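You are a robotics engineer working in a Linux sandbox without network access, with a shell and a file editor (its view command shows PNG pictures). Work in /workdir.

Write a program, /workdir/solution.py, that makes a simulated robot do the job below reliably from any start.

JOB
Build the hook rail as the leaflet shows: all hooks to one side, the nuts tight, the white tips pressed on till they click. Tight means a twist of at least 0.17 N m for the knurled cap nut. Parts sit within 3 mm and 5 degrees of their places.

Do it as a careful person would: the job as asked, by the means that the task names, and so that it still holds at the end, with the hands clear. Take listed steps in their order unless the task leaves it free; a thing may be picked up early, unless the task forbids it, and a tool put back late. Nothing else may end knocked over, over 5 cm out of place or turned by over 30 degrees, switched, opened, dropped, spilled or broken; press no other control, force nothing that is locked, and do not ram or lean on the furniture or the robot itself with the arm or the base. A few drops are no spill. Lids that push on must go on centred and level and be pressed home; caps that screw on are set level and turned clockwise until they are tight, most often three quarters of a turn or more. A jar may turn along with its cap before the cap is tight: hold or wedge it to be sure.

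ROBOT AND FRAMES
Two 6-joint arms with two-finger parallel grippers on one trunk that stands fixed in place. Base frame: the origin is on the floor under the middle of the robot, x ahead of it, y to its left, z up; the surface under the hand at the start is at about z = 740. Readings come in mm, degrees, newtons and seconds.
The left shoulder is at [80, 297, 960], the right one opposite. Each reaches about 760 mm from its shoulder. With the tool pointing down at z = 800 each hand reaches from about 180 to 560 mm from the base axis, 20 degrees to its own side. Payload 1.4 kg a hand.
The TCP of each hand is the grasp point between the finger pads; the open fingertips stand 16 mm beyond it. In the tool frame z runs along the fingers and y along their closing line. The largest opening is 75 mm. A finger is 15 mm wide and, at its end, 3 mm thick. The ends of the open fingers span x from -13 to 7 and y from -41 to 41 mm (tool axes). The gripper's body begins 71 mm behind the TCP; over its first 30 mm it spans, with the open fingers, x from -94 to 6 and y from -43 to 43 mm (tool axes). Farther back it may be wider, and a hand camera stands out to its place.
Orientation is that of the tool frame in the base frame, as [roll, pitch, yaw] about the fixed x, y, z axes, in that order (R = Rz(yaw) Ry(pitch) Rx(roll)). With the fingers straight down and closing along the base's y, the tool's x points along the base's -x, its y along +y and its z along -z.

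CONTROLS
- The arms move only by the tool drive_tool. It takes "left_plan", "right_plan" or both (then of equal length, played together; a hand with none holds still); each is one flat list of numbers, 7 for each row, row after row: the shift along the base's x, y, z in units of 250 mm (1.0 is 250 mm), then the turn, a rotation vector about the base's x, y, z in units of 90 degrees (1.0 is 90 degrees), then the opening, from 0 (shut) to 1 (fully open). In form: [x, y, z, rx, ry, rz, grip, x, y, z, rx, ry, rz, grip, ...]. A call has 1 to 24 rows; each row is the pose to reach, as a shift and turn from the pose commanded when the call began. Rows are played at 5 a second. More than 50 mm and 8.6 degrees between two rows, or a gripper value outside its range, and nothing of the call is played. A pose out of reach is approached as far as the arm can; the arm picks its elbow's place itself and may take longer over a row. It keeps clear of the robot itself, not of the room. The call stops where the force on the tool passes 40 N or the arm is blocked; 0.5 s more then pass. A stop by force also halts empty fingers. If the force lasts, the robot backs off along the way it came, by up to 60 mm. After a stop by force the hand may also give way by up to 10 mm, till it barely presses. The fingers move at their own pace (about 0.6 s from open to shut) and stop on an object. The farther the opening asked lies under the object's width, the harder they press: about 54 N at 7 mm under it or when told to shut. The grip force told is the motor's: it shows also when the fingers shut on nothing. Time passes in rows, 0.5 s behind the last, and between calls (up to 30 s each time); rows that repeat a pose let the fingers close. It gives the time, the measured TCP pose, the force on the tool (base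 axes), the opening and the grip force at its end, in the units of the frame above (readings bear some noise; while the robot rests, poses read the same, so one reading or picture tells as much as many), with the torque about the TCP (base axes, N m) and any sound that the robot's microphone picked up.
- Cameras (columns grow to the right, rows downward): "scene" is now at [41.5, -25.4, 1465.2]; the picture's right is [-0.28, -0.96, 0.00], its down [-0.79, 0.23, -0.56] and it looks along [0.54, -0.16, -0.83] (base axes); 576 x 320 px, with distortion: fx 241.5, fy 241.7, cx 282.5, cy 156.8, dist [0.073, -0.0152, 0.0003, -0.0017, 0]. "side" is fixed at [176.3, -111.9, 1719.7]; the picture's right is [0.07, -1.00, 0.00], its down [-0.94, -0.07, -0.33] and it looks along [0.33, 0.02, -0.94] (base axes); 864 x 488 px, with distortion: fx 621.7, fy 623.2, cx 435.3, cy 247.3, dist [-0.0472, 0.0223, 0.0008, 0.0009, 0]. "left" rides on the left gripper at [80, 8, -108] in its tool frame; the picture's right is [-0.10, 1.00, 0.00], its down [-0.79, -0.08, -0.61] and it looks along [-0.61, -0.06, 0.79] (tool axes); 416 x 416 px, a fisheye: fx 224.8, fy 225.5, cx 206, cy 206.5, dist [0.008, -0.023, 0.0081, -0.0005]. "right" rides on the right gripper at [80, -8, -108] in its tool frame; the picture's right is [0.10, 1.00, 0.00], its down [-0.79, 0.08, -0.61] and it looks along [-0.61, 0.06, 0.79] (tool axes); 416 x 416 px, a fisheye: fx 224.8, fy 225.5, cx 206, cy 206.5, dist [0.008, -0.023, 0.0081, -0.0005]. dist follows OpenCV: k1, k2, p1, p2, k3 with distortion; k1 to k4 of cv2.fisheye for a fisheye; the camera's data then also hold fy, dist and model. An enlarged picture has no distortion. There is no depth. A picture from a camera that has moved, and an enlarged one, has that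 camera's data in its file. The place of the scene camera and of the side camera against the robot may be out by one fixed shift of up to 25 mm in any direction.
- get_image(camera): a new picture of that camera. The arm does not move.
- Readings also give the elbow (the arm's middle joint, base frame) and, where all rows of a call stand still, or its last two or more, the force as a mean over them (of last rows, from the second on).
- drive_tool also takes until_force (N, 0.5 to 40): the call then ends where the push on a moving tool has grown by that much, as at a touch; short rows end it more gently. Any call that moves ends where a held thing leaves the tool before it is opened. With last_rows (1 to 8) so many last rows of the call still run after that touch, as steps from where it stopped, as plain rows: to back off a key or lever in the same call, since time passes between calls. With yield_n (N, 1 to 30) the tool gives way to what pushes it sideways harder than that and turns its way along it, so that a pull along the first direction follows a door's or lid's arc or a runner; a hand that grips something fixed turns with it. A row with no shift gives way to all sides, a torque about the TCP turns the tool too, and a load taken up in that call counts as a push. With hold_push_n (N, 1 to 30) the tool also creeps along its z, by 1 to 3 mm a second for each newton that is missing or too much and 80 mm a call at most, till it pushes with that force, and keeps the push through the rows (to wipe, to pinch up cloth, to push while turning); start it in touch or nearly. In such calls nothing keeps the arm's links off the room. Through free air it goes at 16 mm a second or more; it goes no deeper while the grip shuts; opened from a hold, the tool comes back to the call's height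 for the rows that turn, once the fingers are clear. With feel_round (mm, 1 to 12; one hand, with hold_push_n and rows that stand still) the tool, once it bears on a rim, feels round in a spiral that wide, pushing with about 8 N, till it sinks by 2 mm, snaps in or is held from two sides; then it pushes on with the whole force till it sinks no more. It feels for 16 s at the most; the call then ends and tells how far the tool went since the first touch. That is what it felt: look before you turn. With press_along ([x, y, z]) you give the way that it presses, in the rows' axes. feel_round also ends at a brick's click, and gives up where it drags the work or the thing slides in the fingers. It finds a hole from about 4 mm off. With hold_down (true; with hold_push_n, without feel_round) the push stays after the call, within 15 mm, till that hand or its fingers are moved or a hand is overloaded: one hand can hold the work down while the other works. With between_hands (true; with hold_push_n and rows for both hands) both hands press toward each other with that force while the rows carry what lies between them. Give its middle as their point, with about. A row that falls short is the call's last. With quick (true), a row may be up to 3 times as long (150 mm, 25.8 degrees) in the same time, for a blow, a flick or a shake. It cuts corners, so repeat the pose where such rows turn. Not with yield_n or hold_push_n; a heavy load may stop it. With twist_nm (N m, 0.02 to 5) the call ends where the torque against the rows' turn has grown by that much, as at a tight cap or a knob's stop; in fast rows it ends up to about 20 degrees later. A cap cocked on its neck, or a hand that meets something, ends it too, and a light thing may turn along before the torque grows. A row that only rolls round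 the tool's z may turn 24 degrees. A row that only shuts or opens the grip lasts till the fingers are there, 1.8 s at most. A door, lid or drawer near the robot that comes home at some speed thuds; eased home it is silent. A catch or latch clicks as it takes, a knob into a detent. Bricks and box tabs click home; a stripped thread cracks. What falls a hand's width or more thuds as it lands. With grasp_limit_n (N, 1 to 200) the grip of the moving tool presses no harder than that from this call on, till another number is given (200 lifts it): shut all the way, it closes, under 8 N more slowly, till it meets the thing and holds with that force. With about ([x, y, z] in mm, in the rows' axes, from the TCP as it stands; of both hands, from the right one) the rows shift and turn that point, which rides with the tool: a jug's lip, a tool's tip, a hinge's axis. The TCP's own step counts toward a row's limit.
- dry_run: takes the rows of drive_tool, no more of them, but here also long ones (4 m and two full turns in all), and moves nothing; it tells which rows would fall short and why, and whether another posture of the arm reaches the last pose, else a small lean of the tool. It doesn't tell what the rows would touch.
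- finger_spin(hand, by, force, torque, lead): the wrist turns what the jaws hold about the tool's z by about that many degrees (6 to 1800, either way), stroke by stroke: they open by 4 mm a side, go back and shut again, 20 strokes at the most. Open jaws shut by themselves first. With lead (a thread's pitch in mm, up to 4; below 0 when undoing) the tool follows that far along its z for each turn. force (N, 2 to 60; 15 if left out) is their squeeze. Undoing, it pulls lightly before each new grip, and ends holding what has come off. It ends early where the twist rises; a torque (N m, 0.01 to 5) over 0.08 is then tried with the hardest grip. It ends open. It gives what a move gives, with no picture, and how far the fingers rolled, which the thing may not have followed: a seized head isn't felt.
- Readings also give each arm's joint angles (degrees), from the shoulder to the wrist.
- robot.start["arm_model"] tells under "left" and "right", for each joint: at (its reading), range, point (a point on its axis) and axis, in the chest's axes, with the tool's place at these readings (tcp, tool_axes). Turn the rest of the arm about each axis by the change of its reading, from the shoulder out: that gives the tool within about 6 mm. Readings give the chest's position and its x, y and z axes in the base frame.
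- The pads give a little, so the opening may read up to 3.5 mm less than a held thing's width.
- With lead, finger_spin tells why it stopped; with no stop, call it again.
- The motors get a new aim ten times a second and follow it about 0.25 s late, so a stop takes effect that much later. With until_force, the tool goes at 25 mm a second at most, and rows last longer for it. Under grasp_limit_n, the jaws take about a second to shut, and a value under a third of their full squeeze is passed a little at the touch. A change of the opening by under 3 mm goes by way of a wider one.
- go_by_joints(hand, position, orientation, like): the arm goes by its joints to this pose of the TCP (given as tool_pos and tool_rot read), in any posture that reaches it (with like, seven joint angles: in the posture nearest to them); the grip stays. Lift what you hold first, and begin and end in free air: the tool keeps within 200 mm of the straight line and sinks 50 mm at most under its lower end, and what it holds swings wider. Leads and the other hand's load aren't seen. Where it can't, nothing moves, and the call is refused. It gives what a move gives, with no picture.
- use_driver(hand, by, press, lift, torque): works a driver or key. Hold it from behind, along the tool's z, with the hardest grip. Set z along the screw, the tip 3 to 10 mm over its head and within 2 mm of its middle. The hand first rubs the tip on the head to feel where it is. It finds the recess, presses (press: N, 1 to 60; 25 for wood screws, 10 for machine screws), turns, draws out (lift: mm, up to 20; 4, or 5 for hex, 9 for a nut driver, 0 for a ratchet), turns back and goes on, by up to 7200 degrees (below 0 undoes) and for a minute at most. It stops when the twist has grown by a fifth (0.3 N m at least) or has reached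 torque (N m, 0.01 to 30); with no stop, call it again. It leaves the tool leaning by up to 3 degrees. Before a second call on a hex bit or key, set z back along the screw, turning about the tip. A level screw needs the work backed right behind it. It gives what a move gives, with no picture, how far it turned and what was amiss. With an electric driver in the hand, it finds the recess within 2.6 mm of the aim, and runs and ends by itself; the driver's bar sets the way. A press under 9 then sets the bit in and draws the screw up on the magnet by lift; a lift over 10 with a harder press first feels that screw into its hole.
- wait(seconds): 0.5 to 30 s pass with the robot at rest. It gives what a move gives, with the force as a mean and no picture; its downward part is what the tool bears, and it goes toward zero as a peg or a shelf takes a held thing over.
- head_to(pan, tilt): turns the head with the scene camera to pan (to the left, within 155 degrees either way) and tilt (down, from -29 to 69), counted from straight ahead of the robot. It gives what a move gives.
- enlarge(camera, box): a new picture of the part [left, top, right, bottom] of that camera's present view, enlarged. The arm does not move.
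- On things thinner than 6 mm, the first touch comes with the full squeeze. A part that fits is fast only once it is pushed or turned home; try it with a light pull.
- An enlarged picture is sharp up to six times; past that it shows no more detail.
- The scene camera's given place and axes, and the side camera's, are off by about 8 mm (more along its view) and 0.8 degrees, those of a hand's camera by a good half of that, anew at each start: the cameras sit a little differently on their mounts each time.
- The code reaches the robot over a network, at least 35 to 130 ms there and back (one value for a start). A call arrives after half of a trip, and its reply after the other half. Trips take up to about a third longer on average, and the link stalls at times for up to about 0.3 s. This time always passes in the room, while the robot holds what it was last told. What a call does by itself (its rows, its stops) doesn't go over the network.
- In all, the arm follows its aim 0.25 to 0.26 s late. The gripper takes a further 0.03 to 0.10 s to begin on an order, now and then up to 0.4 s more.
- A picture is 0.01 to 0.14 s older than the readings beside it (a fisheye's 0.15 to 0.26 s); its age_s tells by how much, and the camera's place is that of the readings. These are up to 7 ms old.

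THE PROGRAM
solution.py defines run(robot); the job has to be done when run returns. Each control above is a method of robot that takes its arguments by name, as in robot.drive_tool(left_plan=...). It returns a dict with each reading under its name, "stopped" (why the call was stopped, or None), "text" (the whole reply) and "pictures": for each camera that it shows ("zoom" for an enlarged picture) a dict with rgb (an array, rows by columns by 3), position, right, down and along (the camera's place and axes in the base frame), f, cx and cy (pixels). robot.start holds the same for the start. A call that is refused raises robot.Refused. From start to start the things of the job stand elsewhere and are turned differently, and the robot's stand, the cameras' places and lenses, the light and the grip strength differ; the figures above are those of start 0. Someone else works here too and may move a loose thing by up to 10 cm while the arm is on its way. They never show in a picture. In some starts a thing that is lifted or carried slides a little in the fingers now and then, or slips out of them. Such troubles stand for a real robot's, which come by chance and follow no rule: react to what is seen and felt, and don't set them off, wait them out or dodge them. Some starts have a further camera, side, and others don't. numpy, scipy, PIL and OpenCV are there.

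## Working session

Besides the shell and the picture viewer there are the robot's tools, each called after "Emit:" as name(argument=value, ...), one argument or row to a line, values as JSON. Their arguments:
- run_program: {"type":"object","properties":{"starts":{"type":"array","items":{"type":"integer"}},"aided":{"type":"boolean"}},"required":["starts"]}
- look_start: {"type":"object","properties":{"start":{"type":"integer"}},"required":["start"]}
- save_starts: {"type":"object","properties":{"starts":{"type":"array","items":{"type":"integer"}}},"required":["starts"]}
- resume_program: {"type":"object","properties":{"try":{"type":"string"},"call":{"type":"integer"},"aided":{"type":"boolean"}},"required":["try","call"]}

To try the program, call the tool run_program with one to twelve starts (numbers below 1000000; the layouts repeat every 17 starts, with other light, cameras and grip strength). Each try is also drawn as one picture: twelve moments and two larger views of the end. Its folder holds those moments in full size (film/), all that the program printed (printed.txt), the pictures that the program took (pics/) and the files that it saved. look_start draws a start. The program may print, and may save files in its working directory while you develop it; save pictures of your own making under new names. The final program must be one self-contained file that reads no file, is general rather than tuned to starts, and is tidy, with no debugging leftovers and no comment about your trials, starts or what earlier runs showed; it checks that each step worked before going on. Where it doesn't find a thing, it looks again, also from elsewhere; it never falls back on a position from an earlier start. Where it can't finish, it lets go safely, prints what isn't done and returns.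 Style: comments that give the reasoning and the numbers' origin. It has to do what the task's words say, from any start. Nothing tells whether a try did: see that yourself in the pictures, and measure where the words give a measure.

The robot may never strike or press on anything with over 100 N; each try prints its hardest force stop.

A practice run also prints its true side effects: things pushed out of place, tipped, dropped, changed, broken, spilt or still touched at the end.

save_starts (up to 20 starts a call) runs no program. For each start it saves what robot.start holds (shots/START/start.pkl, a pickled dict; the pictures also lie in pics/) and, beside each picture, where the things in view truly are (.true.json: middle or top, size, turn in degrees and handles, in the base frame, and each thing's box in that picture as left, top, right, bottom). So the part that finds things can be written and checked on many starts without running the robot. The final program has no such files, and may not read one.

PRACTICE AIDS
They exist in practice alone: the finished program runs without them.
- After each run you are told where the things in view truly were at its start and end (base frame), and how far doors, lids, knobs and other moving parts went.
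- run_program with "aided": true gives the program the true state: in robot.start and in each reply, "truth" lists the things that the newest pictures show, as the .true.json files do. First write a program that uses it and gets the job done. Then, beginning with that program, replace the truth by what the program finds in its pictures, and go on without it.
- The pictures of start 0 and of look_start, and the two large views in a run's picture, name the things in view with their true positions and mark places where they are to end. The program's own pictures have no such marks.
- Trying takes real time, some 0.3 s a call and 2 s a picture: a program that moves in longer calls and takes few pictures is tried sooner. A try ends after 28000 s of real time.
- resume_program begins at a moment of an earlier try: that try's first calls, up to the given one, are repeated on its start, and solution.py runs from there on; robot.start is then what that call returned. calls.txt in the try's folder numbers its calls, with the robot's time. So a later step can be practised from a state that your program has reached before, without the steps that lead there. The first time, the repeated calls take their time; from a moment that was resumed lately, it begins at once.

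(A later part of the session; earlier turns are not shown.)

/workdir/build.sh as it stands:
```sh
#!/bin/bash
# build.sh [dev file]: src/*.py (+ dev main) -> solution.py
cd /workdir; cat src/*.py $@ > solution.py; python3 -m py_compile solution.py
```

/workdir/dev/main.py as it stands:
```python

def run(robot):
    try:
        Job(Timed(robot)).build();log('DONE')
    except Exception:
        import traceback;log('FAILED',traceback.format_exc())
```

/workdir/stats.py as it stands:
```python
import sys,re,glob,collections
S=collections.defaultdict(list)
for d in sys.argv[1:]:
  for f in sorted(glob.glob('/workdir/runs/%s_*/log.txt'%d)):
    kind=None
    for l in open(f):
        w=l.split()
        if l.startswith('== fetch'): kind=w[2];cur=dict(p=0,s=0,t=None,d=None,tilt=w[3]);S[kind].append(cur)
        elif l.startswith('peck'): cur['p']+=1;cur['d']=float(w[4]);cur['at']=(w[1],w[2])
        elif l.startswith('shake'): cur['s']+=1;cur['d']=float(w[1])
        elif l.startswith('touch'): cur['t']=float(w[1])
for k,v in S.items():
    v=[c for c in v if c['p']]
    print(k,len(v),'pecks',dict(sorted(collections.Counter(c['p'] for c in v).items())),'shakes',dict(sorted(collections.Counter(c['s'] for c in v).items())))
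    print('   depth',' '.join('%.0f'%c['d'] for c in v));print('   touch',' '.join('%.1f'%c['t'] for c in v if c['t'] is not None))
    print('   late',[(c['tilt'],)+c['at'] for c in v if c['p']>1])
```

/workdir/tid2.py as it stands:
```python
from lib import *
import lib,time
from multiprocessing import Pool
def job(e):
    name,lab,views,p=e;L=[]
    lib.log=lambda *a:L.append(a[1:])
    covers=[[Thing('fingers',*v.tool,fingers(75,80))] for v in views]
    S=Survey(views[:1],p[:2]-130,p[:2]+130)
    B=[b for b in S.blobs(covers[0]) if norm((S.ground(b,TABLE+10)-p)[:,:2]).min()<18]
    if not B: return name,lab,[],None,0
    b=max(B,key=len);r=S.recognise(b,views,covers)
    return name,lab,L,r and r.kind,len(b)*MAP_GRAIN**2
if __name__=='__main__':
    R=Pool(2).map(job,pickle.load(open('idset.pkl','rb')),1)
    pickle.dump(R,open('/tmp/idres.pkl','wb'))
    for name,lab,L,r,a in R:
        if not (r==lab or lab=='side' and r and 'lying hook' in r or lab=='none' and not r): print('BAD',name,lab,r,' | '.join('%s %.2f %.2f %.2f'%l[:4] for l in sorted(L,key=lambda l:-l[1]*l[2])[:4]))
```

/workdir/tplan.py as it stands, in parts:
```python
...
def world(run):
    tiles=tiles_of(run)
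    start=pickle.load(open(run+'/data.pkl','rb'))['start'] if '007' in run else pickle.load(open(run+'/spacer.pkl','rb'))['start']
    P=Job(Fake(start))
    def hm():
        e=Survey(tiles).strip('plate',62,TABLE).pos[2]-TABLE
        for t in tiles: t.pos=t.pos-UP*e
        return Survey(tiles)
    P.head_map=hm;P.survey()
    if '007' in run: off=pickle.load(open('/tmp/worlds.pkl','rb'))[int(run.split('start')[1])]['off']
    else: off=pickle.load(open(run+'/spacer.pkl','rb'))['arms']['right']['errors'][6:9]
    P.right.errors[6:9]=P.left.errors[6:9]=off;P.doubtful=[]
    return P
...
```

```bash
cd /workdir && sed -i "s#/spacer.pkl#/cal.pkl#g" tplan.py && ./build.sh dev/00_log.py dev/main.py && rm -rf src_026 && cp -r src src_026
```

```text
(no output)
```

Emit:
run_program(
  starts=[34,35,38,40,41,43,44,46,47,48,49,65],
)

```text
start 34: the program ran to its end; ended at 1578 s after 915 calls; force stops 0; side effects: none; picture: runs/026_start34/film.png
truly, at the start (base frame, mm): wall plate middle [487.0, -138.0, 768.0], turned -90.0 degrees; face bar middle [575.0, -69.0, 757.0], turned -81.0 degrees; rail spacer middle [523.0, 304.0, 748.0], turned -119.0 degrees; rail hook middle [403.0, -452.0, 760.0], turned -122.0 degrees; rail spacer middle [493.0, 129.0, 748.0], turned 161.0 degrees; rail hook middle [586.0, -410.0, 760.0], turned -82.0 degrees; rail spacer middle [556.0, 155.0, 748.0], turned 39.0 degrees; rail hook middle [341.0, -45.0, 760.0], turned -179.0 degrees; rail spacer middle [620.0, 281.0, 748.0], turned 179.0 degrees; rail hook middle [467.0, -376.0, 760.0], turned 100.0 degrees; knurled cap nut middle [711.0, 161.0, 751.0], turned 44.0 degrees; hook tip middle [293.0, -337.0, 748.0], turned 42.0 degrees; knurled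 cap nut middle [448.0, 168.0, 751.0], turned 7.0 degrees; hook tip middle [377.0, -276.0, 748.0], turned -166.0 degrees; knurled cap nut middle [443.0, 219.0, 751.0], turned 146.0 degrees; hook tip middle [276.0, 68.0, 748.0], turned -169.0 degrees
truly, at the end (base frame, mm): wall plate middle [490.0, -137.0, 768.0], turned -90.0 degrees; face bar middle [490.0, -138.0, 767.0], turned -90.0 degrees; rail spacer middle [490.0, -180.0, 756.0], turned 88.0 degrees; rail hook middle [475.0, -95.0, 786.0], turned -90.0 degrees; rail spacer middle [490.0, -10.0, 756.0], turned 144.0 degrees; rail hook middle [474.0, -180.0, 786.0], turned -90.0 degrees; rail spacer middle [491.0, -95.0, 756.0], turned -137.0 degrees; rail hook middle [475.0, -10.0, 786.0], turned -90.0 degrees; rail spacer middle [490.0, -265.0, 756.0], turned 86.0 degrees; rail hook middle [474.0, -265.0, 786.0], turned -90.0 degrees; knurled cap nut middle [490.0, -265.0, 793.0], turned -31.0 degrees; hook tip middle [445.0, -10.0, 805.0], turned -117.0 degrees; knurled cap nut middle [490.0, -95.0, 793.0], turned -27.0 degrees; hook tip middle [445.0, -95.0, 805.0], turned -147.0 degrees; knurled cap nut middle [490.0, -180.0, 793.0], turned 61.0 degrees; hook tip middle [444.0, -180.0, 805.0], turned 150.0 degrees

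start 35: the program ran to its end; ended at 1448 s after 818 calls; force stops 0; side effects: none; picture: runs/026_start35/film.png
truly, at the start (base frame, mm): wall plate middle [407.0, -201.0, 768.0], turned -89.0 degrees; face bar middle [483.0, -127.0, 757.0], turned -89.0 degrees; rail spacer middle [433.0, 20.0, 748.0], turned -17.0 degrees; rail hook middle [242.0, -442.0, 760.0], turned 63.0 degrees; rail spacer middle [548.0, -53.0, 748.0], turned -172.0 degrees; rail hook middle [492.0, -555.0, 760.0], turned -179.0 degrees; rail spacer middle [303.0, 52.0, 748.0], turned -90.0 degrees; rail hook middle [408.0, -443.0, 760.0], turned 168.0 degrees; rail spacer middle [470.0, 80.0, 748.0], turned 111.0 degrees; rail hook middle [239.0, -350.0, 760.0], turned -34.0 degrees; knurled cap nut middle [241.0, -71.0, 751.0], turned 38.0 degrees; hook tip middle [295.0, -113.0, 748.0], turned -74.0 degrees; knurled cap nut middle [600.0, 71.0, 751.0], turned -148.0 degrees; hook tip middle [190.0, -32.0, 748.0], turned -166.0 degrees; knurled cap nut middle [380.0, 220.0, 751.0], turned 11.0 degrees; hook tip middle [221.0, -525.0, 748.0], turned -110.0 degrees
truly, at the end (base frame, mm): wall plate middle [413.0, -199.0, 768.0], turned -90.0 degrees; face bar middle [413.0, -200.0, 767.0], turned -90.0 degrees; rail spacer middle [413.0, -157.0, 756.0], turned -137.0 degrees; rail hook middle [398.0, -327.0, 786.0], turned -90.0 degrees; rail spacer middle [414.0, -242.0, 756.0], turned -71.0 degrees; rail hook middle [397.0, -242.0, 786.0], turned -90.0 degrees; rail spacer middle [412.0, -72.0, 756.0], turned -111.0 degrees; rail hook middle [396.0, -158.0, 786.0], turned -90.0 degrees; rail spacer middle [414.0, -327.0, 756.0], turned -60.0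 degrees; rail hook middle [396.0, -73.0, 786.0], turned -88.0 degrees; knurled cap nut middle [412.0, -157.0, 793.0], turned -13.0 degrees; hook tip middle [366.0, -158.0, 805.0], turned -84.0 degrees; knurled cap nut middle [414.0, -327.0, 793.0], turned 159.0 degrees; hook tip middle [368.0, -328.0, 805.0], turned -79.0 degrees; knurled cap nut middle [413.0, -242.0, 793.0], turned -160.0 degrees; hook tip middle [367.0, -243.0, 805.0], turned -19.0 degrees

start 38: the program ran to its end; ended at 1294 s after 771 calls; force stops 0; side effects: none; picture: runs/026_start38/film.png
truly, at the start (base frame, mm): wall plate middle [448.0, -292.0, 768.0], turned -90.0 degrees; face bar middle [530.0, -145.0, 757.0], turned -94.0 degrees; rail spacer middle [254.0, -267.0, 748.0], turned 160.0 degrees; rail hook middle [602.0, -367.0, 760.0], turned -179.0 degrees; rail spacer middle [344.0, -136.0, 748.0], turned 138.0 degrees; rail hook middle [331.0, -268.0, 760.0], turned -139.0 degrees; rail spacer middle [393.0, -44.0, 748.0], turned -138.0 degrees; rail hook middle [354.0, -541.0, 760.0], turned 20.0 degrees; rail spacer middle [350.0, -30.0, 748.0], turned 106.0 degrees; rail hook middle [334.0, -333.0, 760.0], turned 90.0 degrees; knurled cap nut middle [496.0, 86.0, 751.0], turned 95.0 degrees; hook tip middle [601.0, -51.0, 748.0], turned -91.0 degrees; knurled cap nut middle [454.0, 28.0, 751.0], turned 10.0 degrees; hook tip middle [375.0, -203.0, 748.0], turned 30.0 degrees; knurled cap nut middle [522.0, 135.0, 751.0], turned 103.0 degrees; hook tip middle [405.0, 87.0, 748.0], turned 27.0 degrees
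truly, at the end (base frame, mm): wall plate middle [452.0, -292.0, 768.0], turned -89.0 degrees; face bar middle [452.0, -293.0, 767.0], turned -89.0 degrees; rail spacer middle [451.0, -164.0, 756.0], turned 133.0 degrees; rail hook middle [436.0, -335.0, 786.0], turned -89.0 degrees; rail spacer middle [452.0, -250.0, 756.0], turned 120.0 degrees; rail hook middle [435.0, -165.0, 786.0], turned -89.0 degrees; rail spacer middle [454.0, -420.0, 756.0], turned 163.0 degrees; rail hook middle [435.0, -250.0, 786.0], turned -89.0 degrees; rail spacer middle [453.0, -335.0, 756.0], turned 67.0 degrees; rail hook middle [437.0, -420.0, 786.0], turned -89.0 degrees; knurled cap nut middle [453.0, -334.0, 793.0], turned 40.0 degrees; hook tip middle [407.0, -421.0, 804.0], turned -129.0 degrees; knurled cap nut middle [452.0, -249.0, 793.0], turned -48.0 degrees; hook tip middle [405.0, -251.0, 805.0], turned 12.0 degrees; knurled cap nut middle [453.0, -419.0, 793.0], turned -109.0 degrees; hook tip middle [406.0, -335.0, 805.0], turned 77.0 degrees

start 40: the program ran to its end; ended at 1298 s after 756 calls; force stops 0; side effects: none; picture: runs/026_start40/film.png
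truly, at the start (base frame, mm): wall plate middle [378.0, -151.0, 768.0], turned -86.0 degrees; face bar middle [479.0, -123.0, 757.0], turned -89.0 degrees; rail spacer middle [343.0, 198.0, 748.0], turned -132.0 degrees; rail hook middle [435.0, -437.0, 760.0], turned -25.0 degrees; rail spacer middle [236.0, -114.0, 748.0], turned 135.0 degrees; rail hook middle [266.0, -366.0, 760.0], turned -94.0 degrees; rail spacer middle [459.0, 133.0, 748.0], turned -31.0 degrees; rail hook middle [541.0, -300.0, 760.0], turned -19.0 degrees; rail spacer middle [548.0, -124.0, 748.0], turned -79.0 degrees; rail hook middle [265.0, -496.0, 760.0], turned 70.0 degrees; knurled cap nut middle [240.0, -64.0, 751.0], turned -73.0 degrees; hook tip middle [257.0, -408.0, 748.0], turned 27.0 degrees; knurled cap nut middle [284.0, -183.0, 751.0], turned -150.0 degrees; hook tip middle [219.0, 9.0, 748.0], turned 129.0 degrees; knurled cap nut middle [344.0, 75.0, 751.0], turned -67.0 degrees; hook tip middle [403.0, 102.0, 748.0], turned 90.0 degrees
truly, at the end (base frame, mm): wall plate middle [381.0, -149.0, 768.0], turned -86.0 degrees; face bar middle [380.0, -149.0, 767.0], turned -86.0 degrees; rail spacer middle [383.0, -192.0, 756.0], turned -180.0 degrees; rail hook middle [361.0, -109.0, 786.0], turned -86.0 degrees; rail spacer middle [372.0, -22.0, 756.0], turned 119.0 degrees; rail hook middle [356.0, -24.0, 786.0], turned -86.0 degrees; rail spacer middle [389.0, -277.0, 756.0], turned -77.0 degrees; rail hook middle [367.0, -194.0, 786.0], turned -85.0 degrees; rail spacer middle [378.0, -107.0, 756.0], turned -174.0 degrees; rail hook middle [373.0, -278.0, 786.0], turned -86.0 degrees; knurled cap nut middle [378.0, -107.0, 793.0], turned -167.0 degrees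; hook tip middle [326.0, -26.0, 805.0], turned 130.0 degrees; knurled cap nut middle [372.0, -22.0, 793.0], turned -161.0 degrees; hook tip middle [331.0, -111.0, 805.0], turned 73.0 degrees; knurled cap nut middle [384.0, -192.0, 793.0], turned 164.0 degrees; hook tip middle [343.0, -280.0, 804.0], turned -67.0 degrees

start 41: the program ran to its end; ended at 1266 s after 765 calls; force stops 0; side effects: none; picture: runs/026_start41/film.png
truly, at the start (base frame, mm): wall plate middle [439.0, -187.0, 768.0], turned -91.0 degrees; face bar middle [552.0, -134.0, 757.0], turned -98.0 degrees; rail spacer middle [285.0, 80.0, 748.0], turned -88.0 degrees; rail hook middle [315.0, -360.0, 760.0], turned -102.0 degrees; rail spacer middle [410.0, 49.0, 748.0], turned 75.0 degrees; rail hook middle [602.0, -395.0, 760.0], turned -178.0 degrees; rail spacer middle [324.0, -95.0, 748.0], turned 61.0 degrees; rail hook middle [538.0, -461.0, 760.0], turned 177.0 degrees; rail spacer middle [453.0, 137.0, 748.0], turned 60.0 degrees; rail hook middle [428.0, -456.0, 760.0], turned 26.0 degrees; knurled cap nut middle [504.0, 138.0, 751.0], turned 61.0 degrees; hook tip middle [376.0, 200.0, 748.0], turned -30.0 degrees; knurled cap nut middle [417.0, 194.0, 751.0], turned -112.0 degrees; hook tip middle [282.0, -179.0, 748.0], turned -48.0 degrees; knurled cap nut middle [337.0, -174.0, 751.0], turned 161.0 degrees; hook tip middle [310.0, -265.0, 748.0], turned 158.0 degrees
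truly, at the end (base frame, mm): wall plate middle [440.0, -185.0, 768.0], turned -90.0 degrees; face bar middle [440.0, -185.0, 767.0], turned -90.0 degrees; rail spacer middle [441.0, -143.0, 756.0], turned -131.0 degrees; rail hook middle [425.0, -58.0, 786.0], turned -90.0 degrees; rail spacer middle [439.0, -227.0, 756.0], turned 37.0 degrees; rail hook middle [423.0, -313.0, 786.0], turned -90.0 degrees; rail spacer middle [442.0, -58.0, 756.0], turned 52.0 degrees; rail hook middle [424.0, -228.0, 786.0], turned -89.0 degrees; rail spacer middle [439.0, -313.0, 756.0], turned 10.0 degrees; rail hook middle [424.0, -143.0, 786.0], turned -89.0 degrees; knurled cap nut middle [440.0, -312.0, 793.0], turned 35.0 degrees; hook tip middle [393.0, -313.0, 805.0], turned -91.0 degrees; knurled cap nut middle [440.0, -227.0, 793.0], turned -176.0 degrees; hook tip middle [395.0, -58.0, 805.0], turned -39.0 degrees; knurled cap nut middle [441.0, -57.0, 793.0], turned 155.0 degrees; hook tip middle [394.0, -144.0, 805.0], turned 177.0 degrees

start 43: the program ran to its end; ended at 1403 s after 817 calls; force stops 0; side effects: none; picture: runs/026_start43/film.png
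truly, at the start (base frame, mm): wall plate middle [494.0, -154.0, 768.0], turned -89.0 degrees; face bar middle [571.0, -105.0, 757.0], turned -88.0 degrees; rail spacer middle [293.0, 35.0, 748.0], turned -97.0 degrees; rail hook middle [513.0, -502.0, 760.0], turned -101.0 degrees; rail spacer middle [573.0, 152.0, 748.0], turned 113.0 degrees; rail hook middle [498.0, -374.0, 760.0], turned 70.0 degrees; rail spacer middle [299.0, -83.0, 748.0], turned 121.0 degrees; rail hook middle [331.0, -321.0, 760.0], turned 56.0 degrees; rail spacer middle [419.0, 8.0, 748.0], turned 178.0 degrees; rail hook middle [389.0, -497.0, 760.0], turned 4.0 degrees; knurled cap nut middle [324.0, -187.0, 751.0], turned -59.0 degrees; hook tip middle [351.0, -259.0, 748.0], turned -166.0 degrees; knurled cap nut middle [501.0, 99.0, 751.0], turned 32.0 degrees; hook tip middle [382.0, -22.0, 748.0], turned -129.0 degrees; knurled cap nut middle [406.0, 98.0, 751.0], turned 14.0 degrees; hook tip middle [393.0, -158.0, 748.0], turned 34.0 degrees
truly, at the end (base frame, mm): wall plate middle [497.0, -152.0, 768.0], turned -90.0 degrees; face bar middle [497.0, -152.0, 767.0], turned -90.0 degrees; rail spacer middle [497.0, -109.0, 756.0], turned -58.0 degrees; rail hook middle [481.0, -110.0, 786.0], turned -90.0 degrees; rail spacer middle [497.0, -280.0, 756.0], turned 32.0 degrees; rail hook middle [480.0, -280.0, 786.0], turned -89.0 degrees; rail spacer middle [497.0, -25.0, 756.0], turned 0.0 degrees; rail hook middle [481.0, -195.0, 786.0], turned -89.0 degrees; rail spacer middle [498.0, -194.0, 756.0], turned 86.0 degrees; rail hook middle [481.0, -25.0, 786.0], turned -89.0 degrees; knurled cap nut middle [497.0, -24.0, 793.0], turned 154.0 degrees; hook tip middle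 [451.0, -110.0, 805.0], turned -146.0 degrees; knurled cap nut middle [497.0, -194.0, 793.0], turned -137.0 degrees; hook tip middle [450.0, -280.0, 805.0], turned -157.0 degrees; knurled cap nut middle [497.0, -109.0, 793.0], turned 169.0 degrees; hook tip middle [451.0, -196.0, 805.0], turned 13.0 degrees

start 44: the program ran to its end; ended at 1822 s after 978 calls; force stops 0; side effects: hr nut0 is still touched; picture: runs/026_start44/film.png
truly, at the start (base frame, mm): wall plate middle [387.0, -180.0, 768.0], turned -92.0 degrees; face bar middle [475.0, -157.0, 757.0], turned -92.0 degrees; rail spacer middle [299.0, -156.0, 748.0], turned -25.0 degrees; rail hook middle [305.0, -296.0, 760.0], turned 18.0 degrees; rail spacer middle [451.0, 57.0, 748.0], turned 91.0 degrees; rail hook middle [400.0, -445.0, 760.0], turned -155.0 degrees; rail spacer middle [261.0, -77.0, 748.0], turned -14.0 degrees; rail hook middle [474.0, -405.0, 760.0], turned 30.0 degrees; rail spacer middle [361.0, 175.0, 748.0], turned -159.0 degrees; rail hook middle [289.0, -514.0, 760.0], turned -7.0 degrees; knurled cap nut middle [520.0, 220.0, 751.0], turned 173.0 degrees; hook tip middle [175.0, -245.0, 748.0], turned 93.0 degrees; knurled cap nut middle [258.0, 46.0, 751.0], turned 4.0 degrees; hook tip middle [314.0, -104.0, 748.0], turned 53.0 degrees; knurled cap nut middle [256.0, -3.0, 751.0], turned 135.0 degrees; hook tip middle [330.0, 121.0, 748.0], turned -171.0 degrees
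truly, at the end (base frame, mm): wall plate middle [345.0, -180.0, 779.0], turned -92.0 degrees; face bar middle [345.0, -180.0, 778.0], turned -92.0 degrees; rail spacer middle [361.0, -53.0, 773.0], turned -34.0 degrees; rail hook middle [327.0, -52.0, 772.0], turned -92.0 degrees; rail spacer middle [354.0, -223.0, 773.0], turned 177.0 degrees; rail hook middle [320.0, -222.0, 772.0], turned -92.0 degrees; rail spacer middle [357.0, -138.0, 773.0], turned -59.0 degrees; rail hook middle [316.0, -306.0, 772.0], turned -93.0 degrees; rail spacer middle [350.0, -308.0, 773.0], turned 117.0 degrees; rail hook middle [323.0, -137.0, 772.0], turned -92.0 degrees; knurled cap nut middle [317.0, -306.0, 790.0], turned 77.0 degrees; hook tip middle [175.0, -245.0, 748.0], turned 93.0 degrees; knurled cap nut middle [324.0, -137.0, 790.0], turned -63.0 degrees; hook tip middle [296.0, -52.0, 754.0], turned 53.0 degrees; knurled cap nut middle [328.0, -52.0, 790.0], turned -30.0 degrees; hook tip middle [289.0, -222.0, 754.0], turned -96.0 degrees

start 46: the program ran to its end; ended at 1534 s after 884 calls; force stops 0; side effects: none; picture: runs/026_start46/film.png
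truly, at the start (base frame, mm): wall plate middle [477.0, -232.0, 768.0], turned -88.0 degrees; face bar middle [580.0, -183.0, 757.0], turned -91.0 degrees; rail spacer middle [570.0, 116.0, 748.0], turned -16.0 degrees; rail hook middle [369.0, -228.0, 760.0], turned -163.0 degrees; rail spacer middle [553.0, 193.0, 748.0], turned 47.0 degrees; rail hook middle [302.0, -335.0, 760.0], turned -40.0 degrees; rail spacer middle [528.0, 96.0, 748.0], turned 37.0 degrees; rail hook middle [380.0, -452.0, 760.0], turned -59.0 degrees; rail spacer middle [468.0, -16.0, 748.0], turned 162.0 degrees; rail hook middle [609.0, -447.0, 760.0], turned 78.0 degrees; knurled cap nut middle [492.0, 41.0, 751.0], turned 79.0 degrees; hook tip middle [299.0, 93.0, 748.0], turned 127.0 degrees; knurled cap nut middle [287.0, 8.0, 751.0], turned -147.0 degrees; hook tip middle [384.0, -316.0, 748.0], turned 12.0 degrees; knurled cap nut middle [465.0, 179.0, 751.0], turned -151.0 degrees; hook tip middle [372.0, -108.0, 748.0], turned 91.0 degrees
truly, at the end (base frame, mm): wall plate middle [484.0, -232.0, 768.0], turned -88.0 degrees; face bar middle [484.0, -233.0, 767.0], turned -89.0 degrees; rail spacer middle [485.0, -275.0, 756.0], turned -83.0 degrees; rail hook middle [467.0, -190.0, 786.0], turned -89.0 degrees; rail spacer middle [488.0, -360.0, 756.0], turned -31.0 degrees; rail hook middle [465.0, -105.0, 786.0], turned -88.0 degrees; rail spacer middle [482.0, -190.0, 756.0], turned 9.0 degrees; rail hook middle [469.0, -275.0, 786.0], turned -89.0 degrees; rail spacer middle [481.0, -105.0, 756.0], turned -117.0 degrees; rail hook middle [471.0, -360.0, 786.0], turned -89.0 degrees; knurled cap nut middle [483.0, -189.0, 793.0], turned 37.0 degrees; hook tip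 middle [439.0, -276.0, 805.0], turned 70.0 degrees; knurled cap nut middle [480.0, -105.0, 793.0], turned 171.0 degrees; hook tip middle [435.0, -106.0, 805.0], turned 36.0 degrees; knurled cap nut middle [487.0, -359.0, 793.0], turned -1.0 degrees; hook tip middle [437.0, -191.0, 805.0], turned 52.0 degrees

start 47: the program ran to its end; ended at 1458 s after 835 calls; force stops 0; side effects: none; picture: runs/026_start47/film.png
truly, at the start (base frame, mm): wall plate middle [398.0, -111.0, 768.0], turned -80.0 degrees; face bar middle [506.0, -15.0, 757.0], turned -89.0 degrees; rail spacer middle [319.0, 108.0, 748.0], turned 165.0 degrees; rail hook middle [292.0, -358.0, 760.0], turned -164.0 degrees; rail spacer middle [608.0, -38.0, 748.0], turned -86.0 degrees; rail hook middle [391.0, -334.0, 760.0], turned 97.0 degrees; rail spacer middle [572.0, 162.0, 748.0], turned -169.0 degrees; rail hook middle [600.0, -440.0, 760.0], turned 85.0 degrees; rail spacer middle [288.0, 168.0, 748.0], turned 152.0 degrees; rail hook middle [514.0, -353.0, 760.0], turned 90.0 degrees; knurled cap nut middle [239.0, -37.0, 751.0], turned -106.0 degrees; hook tip middle [275.0, 257.0, 748.0], turned -68.0 degrees; knurled cap nut middle [381.0, 194.0, 751.0], turned -12.0 degrees; hook tip middle [324.0, 224.0, 748.0], turned -143.0 degrees; knurled cap nut middle [367.0, 250.0, 751.0], turned -19.0 degrees; hook tip middle [608.0, -190.0, 748.0], turned -180.0 degrees
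truly, at the end (base frame, mm): wall plate middle [397.0, -111.0, 768.0], turned -81.0 degrees; face bar middle [398.0, -112.0, 767.0], turned -81.0 degrees; rail spacer middle [377.0, 15.0, 756.0], turned 68.0 degrees; rail hook middle [362.0, 12.0, 786.0], turned -81.0 degrees; rail spacer middle [404.0, -153.0, 756.0], turned -86.0 degrees; rail hook middle [375.0, -72.0, 786.0], turned -80.0 degrees; rail spacer middle [418.0, -237.0, 756.0], turned -15.0 degrees; rail hook middle [401.0, -240.0, 786.0], turned -81.0 degrees; rail spacer middle [391.0, -69.0, 756.0], turned -119.0 degrees; rail hook middle [388.0, -156.0, 786.0], turned -81.0 degrees; knurled cap nut middle [377.0, 15.0, 793.0], turned -128.0 degrees; hook tip middle [372.0, -245.0, 805.0], turned -129.0 degrees; knurled cap nut middle [391.0, -69.0, 793.0], turned -156.0 degrees; hook tip middle [358.0, -161.0, 804.0], turned -172.0 degrees; knurled cap nut middle [404.0, -153.0, 793.0], turned 119.0 degrees; hook tip middle [345.0, -78.0, 805.0], turned -152.0 degrees

start 48: the program ran to its end; ended at 1725 s after 946 calls; force stops 0; side effects: none; picture: runs/026_start48/film.png
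truly, at the start (base frame, mm): wall plate middle [463.0, -57.0, 768.0], turned -102.0 degrees; face bar middle [571.0, -100.0, 757.0], turned -91.0 degrees; rail spacer middle [628.0, -33.0, 748.0], turned 17.0 degrees; rail hook middle [685.0, -365.0, 760.0], turned 7.0 degrees; rail spacer middle [453.0, 155.0, 748.0], turned 111.0 degrees; rail hook middle [450.0, -442.0, 760.0], turned 129.0 degrees; rail spacer middle [282.0, -15.0, 748.0], turned -28.0 degrees; rail hook middle [500.0, -287.0, 760.0], turned -138.0 degrees; rail spacer middle [495.0, 227.0, 748.0], turned -119.0 degrees; rail hook middle [520.0, -535.0, 760.0], turned 120.0 degrees; knurled cap nut middle [541.0, 152.0, 751.0], turned -153.0 degrees; hook tip middle [412.0, -295.0, 748.0], turned 36.0 degrees; knurled cap nut middle [395.0, 144.0, 751.0], turned 90.0 degrees; hook tip middle [328.0, -157.0, 748.0], turned 130.0 degrees; knurled cap nut middle [617.0, 221.0, 751.0], turned -63.0 degrees; hook tip middle [309.0, -254.0, 748.0], turned -49.0 degrees
truly, at the end (base frame, mm): wall plate middle [460.0, -59.0, 768.0], turned -102.0 degrees; face bar middle [460.0, -58.0, 767.0], turned -102.0 degrees; rail spacer middle [450.0, -100.0, 756.0], turned 25.0 degrees; rail hook middle [418.0, -180.0, 786.0], turned -103.0 degrees; rail spacer middle [468.0, -18.0, 756.0], turned 103.0 degrees; rail hook middle [453.0, -15.0, 786.0], turned -103.0 degrees; rail spacer middle [487.0, 65.0, 756.0], turned 89.0 degrees; rail hook middle [471.0, 68.0, 786.0], turned -100.0 degrees; rail spacer middle [432.0, -184.0, 756.0], turned 168.0 degrees; rail hook middle [435.0, -97.0, 786.0], turned -102.0 degrees; knurled cap nut middle [451.0, -101.0, 793.0], turned -86.0 degrees; hook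 tip middle [388.0, -173.0, 805.0], turned 54.0 degrees; knurled cap nut middle [487.0, 66.0, 793.0], turned 174.0 degrees; hook tip middle [441.0, 73.0, 805.0], turned 56.0 degrees; knurled cap nut middle [433.0, -184.0, 793.0], turned -139.0 degrees; hook tip middle [423.0, -8.0, 805.0], turned -111.0 degrees

start 49: the program ran to its end; ended at 1624 s after 955 calls; force stops 0; side effects: none; picture: runs/026_start49/film.png
truly, at the start (base frame, mm): wall plate middle [462.0, -224.0, 768.0], turned 93.0 degrees; face bar middle [588.0, -201.0, 757.0], turned -77.0 degrees; rail spacer middle [331.0, -1.0, 748.0], turned 153.0 degrees; rail hook middle [479.0, -461.0, 760.0], turned -170.0 degrees; rail spacer middle [554.0, 22.0, 748.0], turned 1.0 degrees; rail hook middle [586.0, -436.0, 760.0], turned -114.0 degrees; rail spacer middle [442.0, 180.0, 748.0], turned -110.0 degrees; rail hook middle [305.0, -427.0, 760.0], turned -103.0 degrees; rail spacer middle [284.0, 218.0, 748.0], turned -82.0 degrees; rail hook middle [559.0, -528.0, 760.0], turned -147.0 degrees; knurled cap nut middle [399.0, -16.0, 751.0], turned 33.0 degrees; hook tip middle [371.0, -118.0, 748.0], turned -30.0 degrees; knurled cap nut middle [499.0, -9.0, 751.0], turned -72.0 degrees; hook tip middle [373.0, 126.0, 748.0], turned 165.0 degrees; knurled cap nut middle [339.0, -65.0, 751.0], turned -175.0 degrees; hook tip middle [434.0, -530.0, 748.0], turned -44.0 degrees
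truly, at the end (base frame, mm): wall plate middle [470.0, -221.0, 768.0], turned 92.0 degrees; face bar middle [469.0, -221.0, 767.0], turned -88.0 degrees; rail spacer middle [466.0, -94.0, 756.0], turned 126.0 degrees; rail hook middle [452.0, -179.0, 786.0], turned -88.0 degrees; rail spacer middle [470.0, -264.0, 756.0], turned -22.0 degrees; rail hook middle [454.0, -264.0, 786.0], turned -88.0 degrees; rail spacer middle [474.0, -349.0, 756.0], turned 160.0 degrees; rail hook middle [450.0, -95.0, 786.0], turned -86.0 degrees; rail spacer middle [468.0, -179.0, 756.0], turned -147.0 degrees; rail hook middle [457.0, -349.0, 786.0], turned -88.0 degrees; knurled cap nut middle [471.0, -263.0, 793.0], turned -20.0 degrees; hook tip middle [422.0, -181.0, 805.0], turned -31.0 degrees; knurled cap nut middle [474.0, -348.0, 793.0], turned 111.0 degrees; hook tip middle [427.0, -350.0, 805.0], turned 104.0 degrees; knurled cap nut middle [468.0, -178.0, 793.0], turned 143.0 degrees; hook tip middle [424.0, -265.0, 805.0], turned -15.0 degrees

start 65: the program ran to its end; ended at 1897 s after 1093 calls; force stops 0; side effects: none; picture: runs/026_start65/film.png
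truly, at the start (base frame, mm): wall plate middle [463.0, -57.0, 768.0], turned -102.0 degrees; face bar middle [571.0, -100.0, 757.0], turned -91.0 degrees; rail spacer middle [628.0, -33.0, 748.0], turned 17.0 degrees; rail hook middle [685.0, -365.0, 760.0], turned 7.0 degrees; rail spacer middle [453.0, 155.0, 748.0], turned 111.0 degrees; rail hook middle [450.0, -442.0, 760.0], turned 129.0 degrees; rail spacer middle [282.0, -15.0, 748.0], turned -28.0 degrees; rail hook middle [500.0, -287.0, 760.0], turned -138.0 degrees; rail spacer middle [495.0, 227.0, 748.0], turned -119.0 degrees; rail hook middle [520.0, -535.0, 760.0], turned 120.0 degrees; knurled cap nut middle [541.0, 152.0, 751.0], turned -153.0 degrees; hook tip middle [412.0, -295.0, 748.0], turned 36.0 degrees; knurled cap nut middle [395.0, 144.0, 751.0], turned 90.0 degrees; hook tip middle [328.0, -157.0, 748.0], turned 130.0 degrees; knurled cap nut middle [617.0, 221.0, 751.0], turned -63.0 degrees; hook tip middle [309.0, -254.0, 748.0], turned -49.0 degrees
truly, at the end (base frame, mm): wall plate middle [465.0, -58.0, 768.0], turned -103.0 degrees; face bar middle [465.0, -57.0, 767.0], turned -102.0 degrees; rail spacer middle [456.0, -100.0, 756.0], turned 23.0 degrees; rail hook middle [422.0, -179.0, 786.0], turned -103.0 degrees; rail spacer middle [474.0, -17.0, 756.0], turned 114.0 degrees; rail hook middle [459.0, -13.0, 786.0], turned -103.0 degrees; rail spacer middle [493.0, 66.0, 756.0], turned -62.0 degrees; rail hook middle [477.0, 69.0, 786.0], turned -100.0 degrees; rail spacer middle [438.0, -182.0, 756.0], turned 157.0 degrees; rail hook middle [441.0, -96.0, 786.0], turned -103.0 degrees; knurled cap nut middle [474.0, -17.0, 793.0], turned 142.0 degrees; hook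 tip middle [392.0, -172.0, 805.0], turned 52.0 degrees; knurled cap nut middle [493.0, 66.0, 793.0], turned 64.0 degrees; hook tip middle [430.0, -6.0, 805.0], turned -119.0 degrees; knurled cap nut middle [456.0, -100.0, 793.0], turned -140.0 degrees; hook tip middle [447.0, 75.0, 805.0], turned -133.0 degrees
```

```bash
cd /workdir; grep "SETBACK\|STOP" runs/026_start*/log.txt | cut -c10-220; for d in runs/026_start*; do echo -n "${d##*start}:$(tail -1 $d/log.txt | cut -c1-30) "; done; echo; python3 stats.py 026
```

```text
start34/log.txt:STOP right a row fell short [488.  -15.8 822.3] [-2.5 -2.9 -0.6]
start34/log.txt:SETBACK the right hand was stopped on its way 533.30
start35/log.txt:SETBACK the fingers met something beside a tip 1175.50
start35/log.txt:SETBACK the fingers met something beside a tip 1363.10
start38/log.txt:SETBACK a tip is not where it was 1134.60
start41/log.txt:SETBACK a spacer is not where it was 230.90
start43/log.txt:SETBACK a hook does not lie in the hand as it should 505.00
start44/log.txt:SETBACK no tip is to be found 1371.00
start44/log.txt:STOP right a row fell short [ 205.1 -243.4  805.3] [ 0.8 -0.7 -1.1]
start44/log.txt:STOP right a row fell short [ 205.1 -243.4  805.4] [ 1.7  0.  -1.8]
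start44/log.txt:SETBACK the right hand was stopped on its way 1459.50
start44/log.txt:STOP right a row fell short [ 221.  -250.2  811.2] [ 0.5  0.2 -0.1]
start44/log.txt:SETBACK the right hand was stopped on its way 1504.00
start44/log.txt:SETBACK the fingers missed a lying tip 1652.70
start44/log.txt:SETBACK the fingers missed a lying tip 1755.40
start44/log.txt:SETBACK the fingers met something beside a lying tip 1821.70
start46/log.txt:SETBACK a spacer is not where it was 336.70
start48/log.txt:SETBACK a hook sticks on its way down 476.20
start48/log.txt:SETBACK a tip is not where it was 1480.70
start49/log.txt:SETBACK the fingers missed a hook 492.30
start49/log.txt:SETBACK the fingers missed a hook 586.30
start49/log.txt:SETBACK the fingers missed a hook 639.50
start49/log.txt:SETBACK the fingers missed a hook 687.10
start49/log.txt:SETBACK a tip would not go on 1454.00
start65/log.txt:STOP right stopped in row 1 (right hand): the held thing left the tool; the commanded pose is now the measured one [ 407.7 -468.6  809.2] [ 1.7 -0.2  0.1]
start65/log.txt:SETBACK a hook has slipped out of the hand 575.00
start65/log.txt:STOP right a row fell short [469.1  53.8 810.3] [0.3 0.3 0.5]
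start65/log.txt:SETBACK the hand was stopped beside a nut 796.50
start65/log.txt:STOP right a row fell short [468.   52.1 821. ] [ 0.9  1.1 -2.1]
start65/log.txt:SETBACK a nut is not where it was 824.10
start65/log.txt:STOP right a row fell short [452.2 -27.2 813.7] [-0.8 -1.   0.8]
start65/log.txt:SETBACK the hand was stopped beside a nut 1152.40
start65/log.txt:STOP right a row fell short [448.3 -29.2 816.2] [ 2.   1.  -0.8]
start65/log.txt:STOP right a row fell short [451.2 -28.7 806.7] [ 1.8  0.6 -2.4]
start65/log.txt:SETBACK the hand was stopped beside a nut 1187.80
start65/log.txt:STOP right a row fell short [450.2 -29.8 814.7] [0.8 1.1 0.3]
34:DONE 35:DONE 38:DONE 40:DONE 41:DONE 43:DONE 44: 46:DONE 47:DONE 48:DONE 49:DONE 65:DONE 
spacer 48 pecks {1: 42, 2: 5, 3: 1} shakes {0: 47, 6: 1}
   depth 48 48 48 48 47 47 47 47 48 47 47 47 48 48 47 47 47 48 47 47 48 48 48 48 47 47 47 46 48 47 48 47 49 47 47 48 48 48 48 48 47 46 46 46 48 48 48 48
   touch -0.2 0.1 0.7 1.1 1.6 1.9 1.6 1.6 2.6 2.3 2.0 1.8 1.2 1.1 0.4 0.3 0.4 0.7 0.4 0.3 1.9 1.1 2.5 2.2 1.4 1.4 1.9 0.1 0.3 -0.2 2.2 2.5 0.2 1.4 0.2 1.6 0.1 0.1 1.4 1.4 2.2 -0.5 -1.8 2.5 -0.5 -0.8 0.3 0.9
   late [('0', '1.50', '0'), ('0', '-1.50', '0'), ('0', '1.50', '0'), ('30', '1.50', '0'), ('30', '1.50', '0'), ('30', '1.50', '0')]
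bar 12 pecks {1: 5, 3: 4, 5: 1, 11: 1, 24: 1} shakes {0: 3, 1: 6, 4: 1, 5: 1, 8: 1}
   depth 31 30 31 31 31 32 31 32 32 32 30 31
   touch 
   late [('0', '-1.50', '0'), ('0', '-1.50', '0'), ('0', '-1.50', '0'), ('0', '-1.50', '0'), ('0', '1.50', '0'), ('20', '0', '-1.50'), ('5', '-1.70', '1.70')]
hook 49 pecks {1: 47, 4: 1, 6: 1} shakes {0: 31, 1: 9, 2: 4, 3: 4, 9: 1}
   depth 24 27 26 26 26 26 25 25 26 25 26 26 26 27 26 24 26 26 26 26 26 26 26 26 25 26 25 26 26 24 25 27 27 26 25 26 7 26 26 26 24 26 25 25 24 26 25 26 26
   touch 0.2 -0.5 0.5 -0.9 2.5 0.8 1.4 2.1 3.3 2.8 1.0 3.1 2.8 0.8 1.0 1.9 -0.8 0.7 0.4 0.4 1.5 -0.0 3.2 1.9 2.8 3.5 -0.2 0.7 -1.3 -0.1 0.9 0.5 -0.3 1.9 0.8 2.7 -6.3 -0.8 -0.0 1.4 2.1 1.1 2.3 -1.5 -1.4 2.1 -1.9 -0.2 0.2
   late [('0', '0', '1.50'), ('30', '3', '0')]
nut 49 pecks {1: 44, 2: 2, 3: 1, 6: 2} shakes {0: 49}
   depth 7 7 7 7 7 7 6 7 7 6 6 7 7 6 6 6 7 7 6 6 6 7 7 6 7 7 7 6 7 6 7 7 7 7 7 7 6 6 7 6 7 6 6 6 7 7 7 7 6
   touch 1.3 -0.8 -2.3 -2.5 -1.1 1.3 -0.1 0.3 0.8 -0.1 -0.1 0.3 -1.6 -1.6 -0.7 1.5 -2.6 -1.9 1.7 2.3 -0.9 1.2 0.7 1.7 1.6 0.8 -0.7 0.6 0.8 0.9 2.9 2.0 -1.6 -0.0 1.0 -0.7 -0.8 -0.8 1.8 -0.3 1.0 -1.0 0.5 -0.3 -7.1 -1.8 0.7 -0.6 1.7
   late [('30', '3', '0'), ('0', '1.50', '0'), ('30', '1.50', '0'), ('30', '-1.50', '0'), ('25', '3', '0')]
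tip 48 pecks {1: 45, 3: 1, 5: 1, 11: 1} shakes {0: 48}
   depth 4 4 5 4 4 5 4 4 4 4 4 3 4 4 5 4 4 4 4 4 4 4 4 4 3 4 5 4 4 4 2 4 4 5 4 3 4 4 4 4 1 4 4 4 4 4 2 2
   touch -1.0 -2.1 -0.6 -0.9 -1.0 -0.3 0.0 -0.6 -0.0 -0.3 -0.5 -1.8 -0.6 0.0 -0.8 0.6 -1.9 -1.6 -1.0 -0.1 -1.3 0.5 0.6 0.6 -2.0 -1.0 -1.0 -1.6 0.4 2.6 1.6 -0.3 -0.2 0.3 1.2 -2.5 -0.8 -0.1 -0.6 -0.9 2.5 -0.3 -1.0 -1.1 -4.3 -1.8 -2.6 0.3
   late [('0', '0', '-1.50'), ('0', '-1.70', '1.70'), ('0', '-1.50', '0')]
```

```bash
cd /workdir && n=$(grep -n "STATE nut" runs/026_start44/log.txt | cut -d: -f1); tail -n +$n runs/026_start44/log.txt | grep -v "settle\|^     " | cut -c1-190 | head -110
```

```text
STATE nut 1105.00 call 637 {'drive_tool': [503, 1604.5999999999976], 'head_to': [1, 2.0], 'get_image': [3, 7.300000000000001], 'enlarge': [130, 200.40000000000006]}
== fetch tip 0 0.00 0.00 tip right 2.50 [328.1 -98.1 740. ] [358.9 -42.9 795.3] 38.78 1105.00
  route 3 33.58
look tip [1.5 0.  0.4] 0.00 1.00
look tip [-0.8 -0.4  1.2] 0.00 0.98
shut 13.60 [ 2.1  0.5 -0.2] [-1.2 -0.7 -1.6]
held 13.60 [-0.3  0.  -1.1] [ 0.3  1.  -0. ] 1.00
  route 1 10.21
held 13.60 [ 0.4 -0.  -0.6] [-0.9 -0.3 -0. ] 0.95
  hook [ 1.8  0.7 -0.4] 0.52 [-0.4 -0.4 -0.4]
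pin [ 1.4 -0.8 -0.8] 0.81
touch -2.01 [-1.4 -1.1  0.6]
peck 0 0 depth 3.34 [ 1.3 -0.6] [-1.9 -2.1 -2. ]
press 3.52 1.27 [0.2 0.5 0.8] False
press 4.02 2.26 [1.2 0.1 6. ] False
press 4.89 2.89 [1.5 0.1 6.4] False
press 5.28 4.01 [0.1 0.1 7.2] False
press 6.64 4.15 [1.6 0.8 7.3] False
press 8.82 3.46 [1.3 0.7 6.4] True
press 9.90 3.89 [1.2 0.3 9.3] True
== fetch tip 0 0.00 0.00 tip right 2.50 [ 546.9 -377.7  740. ] [ 358.  -128.4  795.3] 28.54 1141.70
  route 1 21.74
look tip [-2.3 -0.4 -0.5] 0.00 1.00
look tip [0.6 0.2 0.4] 0.00 1.00
shut 13.60 [-0.2  0.2  0.7] [-0.5 -0.2  0.8]
held 13.60 [-0.6  0.  -0.5] [ 0.7  1.6 -0.1] 1.00
  route 1 13.86
held 13.60 [ 0.3 -0.  -0.3] [-0.4  0.7  0. ] 1.00
  hook [-0.7 -0.6 -0.1] 0.64 [0. 0. 0.]
pin [-0.7 -2.3 -0.1] 0.81
touch -1.00 [ 0.  -0.8  1.4]
peck 0 0 depth 4.41 [0.5 0.4] [ 0.1  0.4 -2.7]
press 4.70 1.22 [3.8 1.9 2.7] False
press 5.19 2.23 [3.4 1.7 5.3] False
press 5.48 3.44 [-1.3 -0.4  6. ] False
press 6.87 3.55 [-0.2  0.3  6.8] False
press 8.71 3.21 [-0.2  0.4  6.8] True
press 9.69 3.73 [-1.4 -0.4  9. ] True
== fetch tip 0 0.00 0.00 tip right 2.50 [341.7 126.5 740. ] [ 355.8 -215.3  795.3] 18.91 1178.80
  route 2 14.96
look tip [3.8 3.1 1.9] 0.00 1.00
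look tip [-1.1  0.3  1.7] 0.00 1.00
shut 13.60 [ 0.3 -0.1  0.7] [-0.3 -0.4  0.3]
held 13.60 [ 1.5  0.1 -1.1] [ 0.5  1.  -0.1] 1.00
  route 2 11.35
held 13.60 [ 0.4  0.  -0.4] [-0.4  1.4 -0. ] 0.98
  hook [-1.   0.3 -0.3] 0.65 [-0. -0.  0.]
pin [-1.  -0.4 -0.3] 0.84
touch -1.02 [ 0.7 -0.8  2. ]
peck 0 0 depth 4.64 [ 0.8 -0. ] [-1.3  0.4 -3.2]
press 4.73 1.47 [2.  1.1 1. ] False
press 5.32 2.39 [2.8 0.6 6.2] False
press 5.71 3.50 [ 0.2 -0.7  7.5] False
press 6.71 4.00 [-0.1  0.3  6.8] False
press 8.64 3.57 [1.1 0.9 7. ] True
press 9.74 3.97 [-0.4  0.4  8.2] True
  route 1 18.74
follow [-0.1  2.2  0.7] -0.16 0.56
survey 1228.30  doubtful  [ 402.1 -174.   739.3]
  route 1 24.05
== sweep [ 210. -300.  740.] right [('tip', array([ 190., -242.,  740.]))]
  route 1 13.71
  route 1 13.72
== examine tip [ 190.1 -242.4  740. ] right 1252.80
  found 2 None None None
  route 1 26.31
== sweep [210. -80. 740.] right []
  route 1 47.30
== sweep [ 210. -520.  740.] right []
  route 1 63.69
== sweep [ 210. -740.  740.] right []
  route 1 18.74
  route 1 54.40
== sweep [210. 140. 740.] left []
  route 1 34.86
== sweep [210. 360. 740.] left []
  route 1 35.14
== sweep [420. 360. 740.] left []
  route 1 116.15
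== sweep [420. 140. 740.] left []
  route 1 48.32
  route 1 22.26
== sweep [420. -80. 740.] right []
  route 1 58.73
== sweep [ 420. -300.  740.] right []
  route 1 64.91
== sweep [ 420. -520.  740.] right []
  route 1 75.89
== sweep [ 420. -740.  740.] right []
  route 1 53.92
== sweep [ 630. -650.  740.] right []
  route 1 38.73
== sweep [ 630. -430.  740.] right [('spacer', array([ 463., -510.,  740.]))]
  route 1 42.63
  route 1 44.07
== examine spacer [ 462.7 -509.8  740. ] right 1365.40
  found 0 [] [] []
  route 1 18.74
  route 1 53.73
== sweep [630. 230. 740.] left [('spacer', array([700., 129., 740.]))]
  route 1 38.04
  route 1 38.04
== examine spacer [699.6 129.3 740. ] left 1371.00
  found 0 [] [] []
  route 1 46.84
== sweep [630. 400. 740.] left []
SETBACK no tip is to be found 1371.00
  route 1 48.32
follow [0.1 2.2 0.7] -0.16 0.57
survey 1371.00  doubtful  [ 402.1 -174.   739.3]
```

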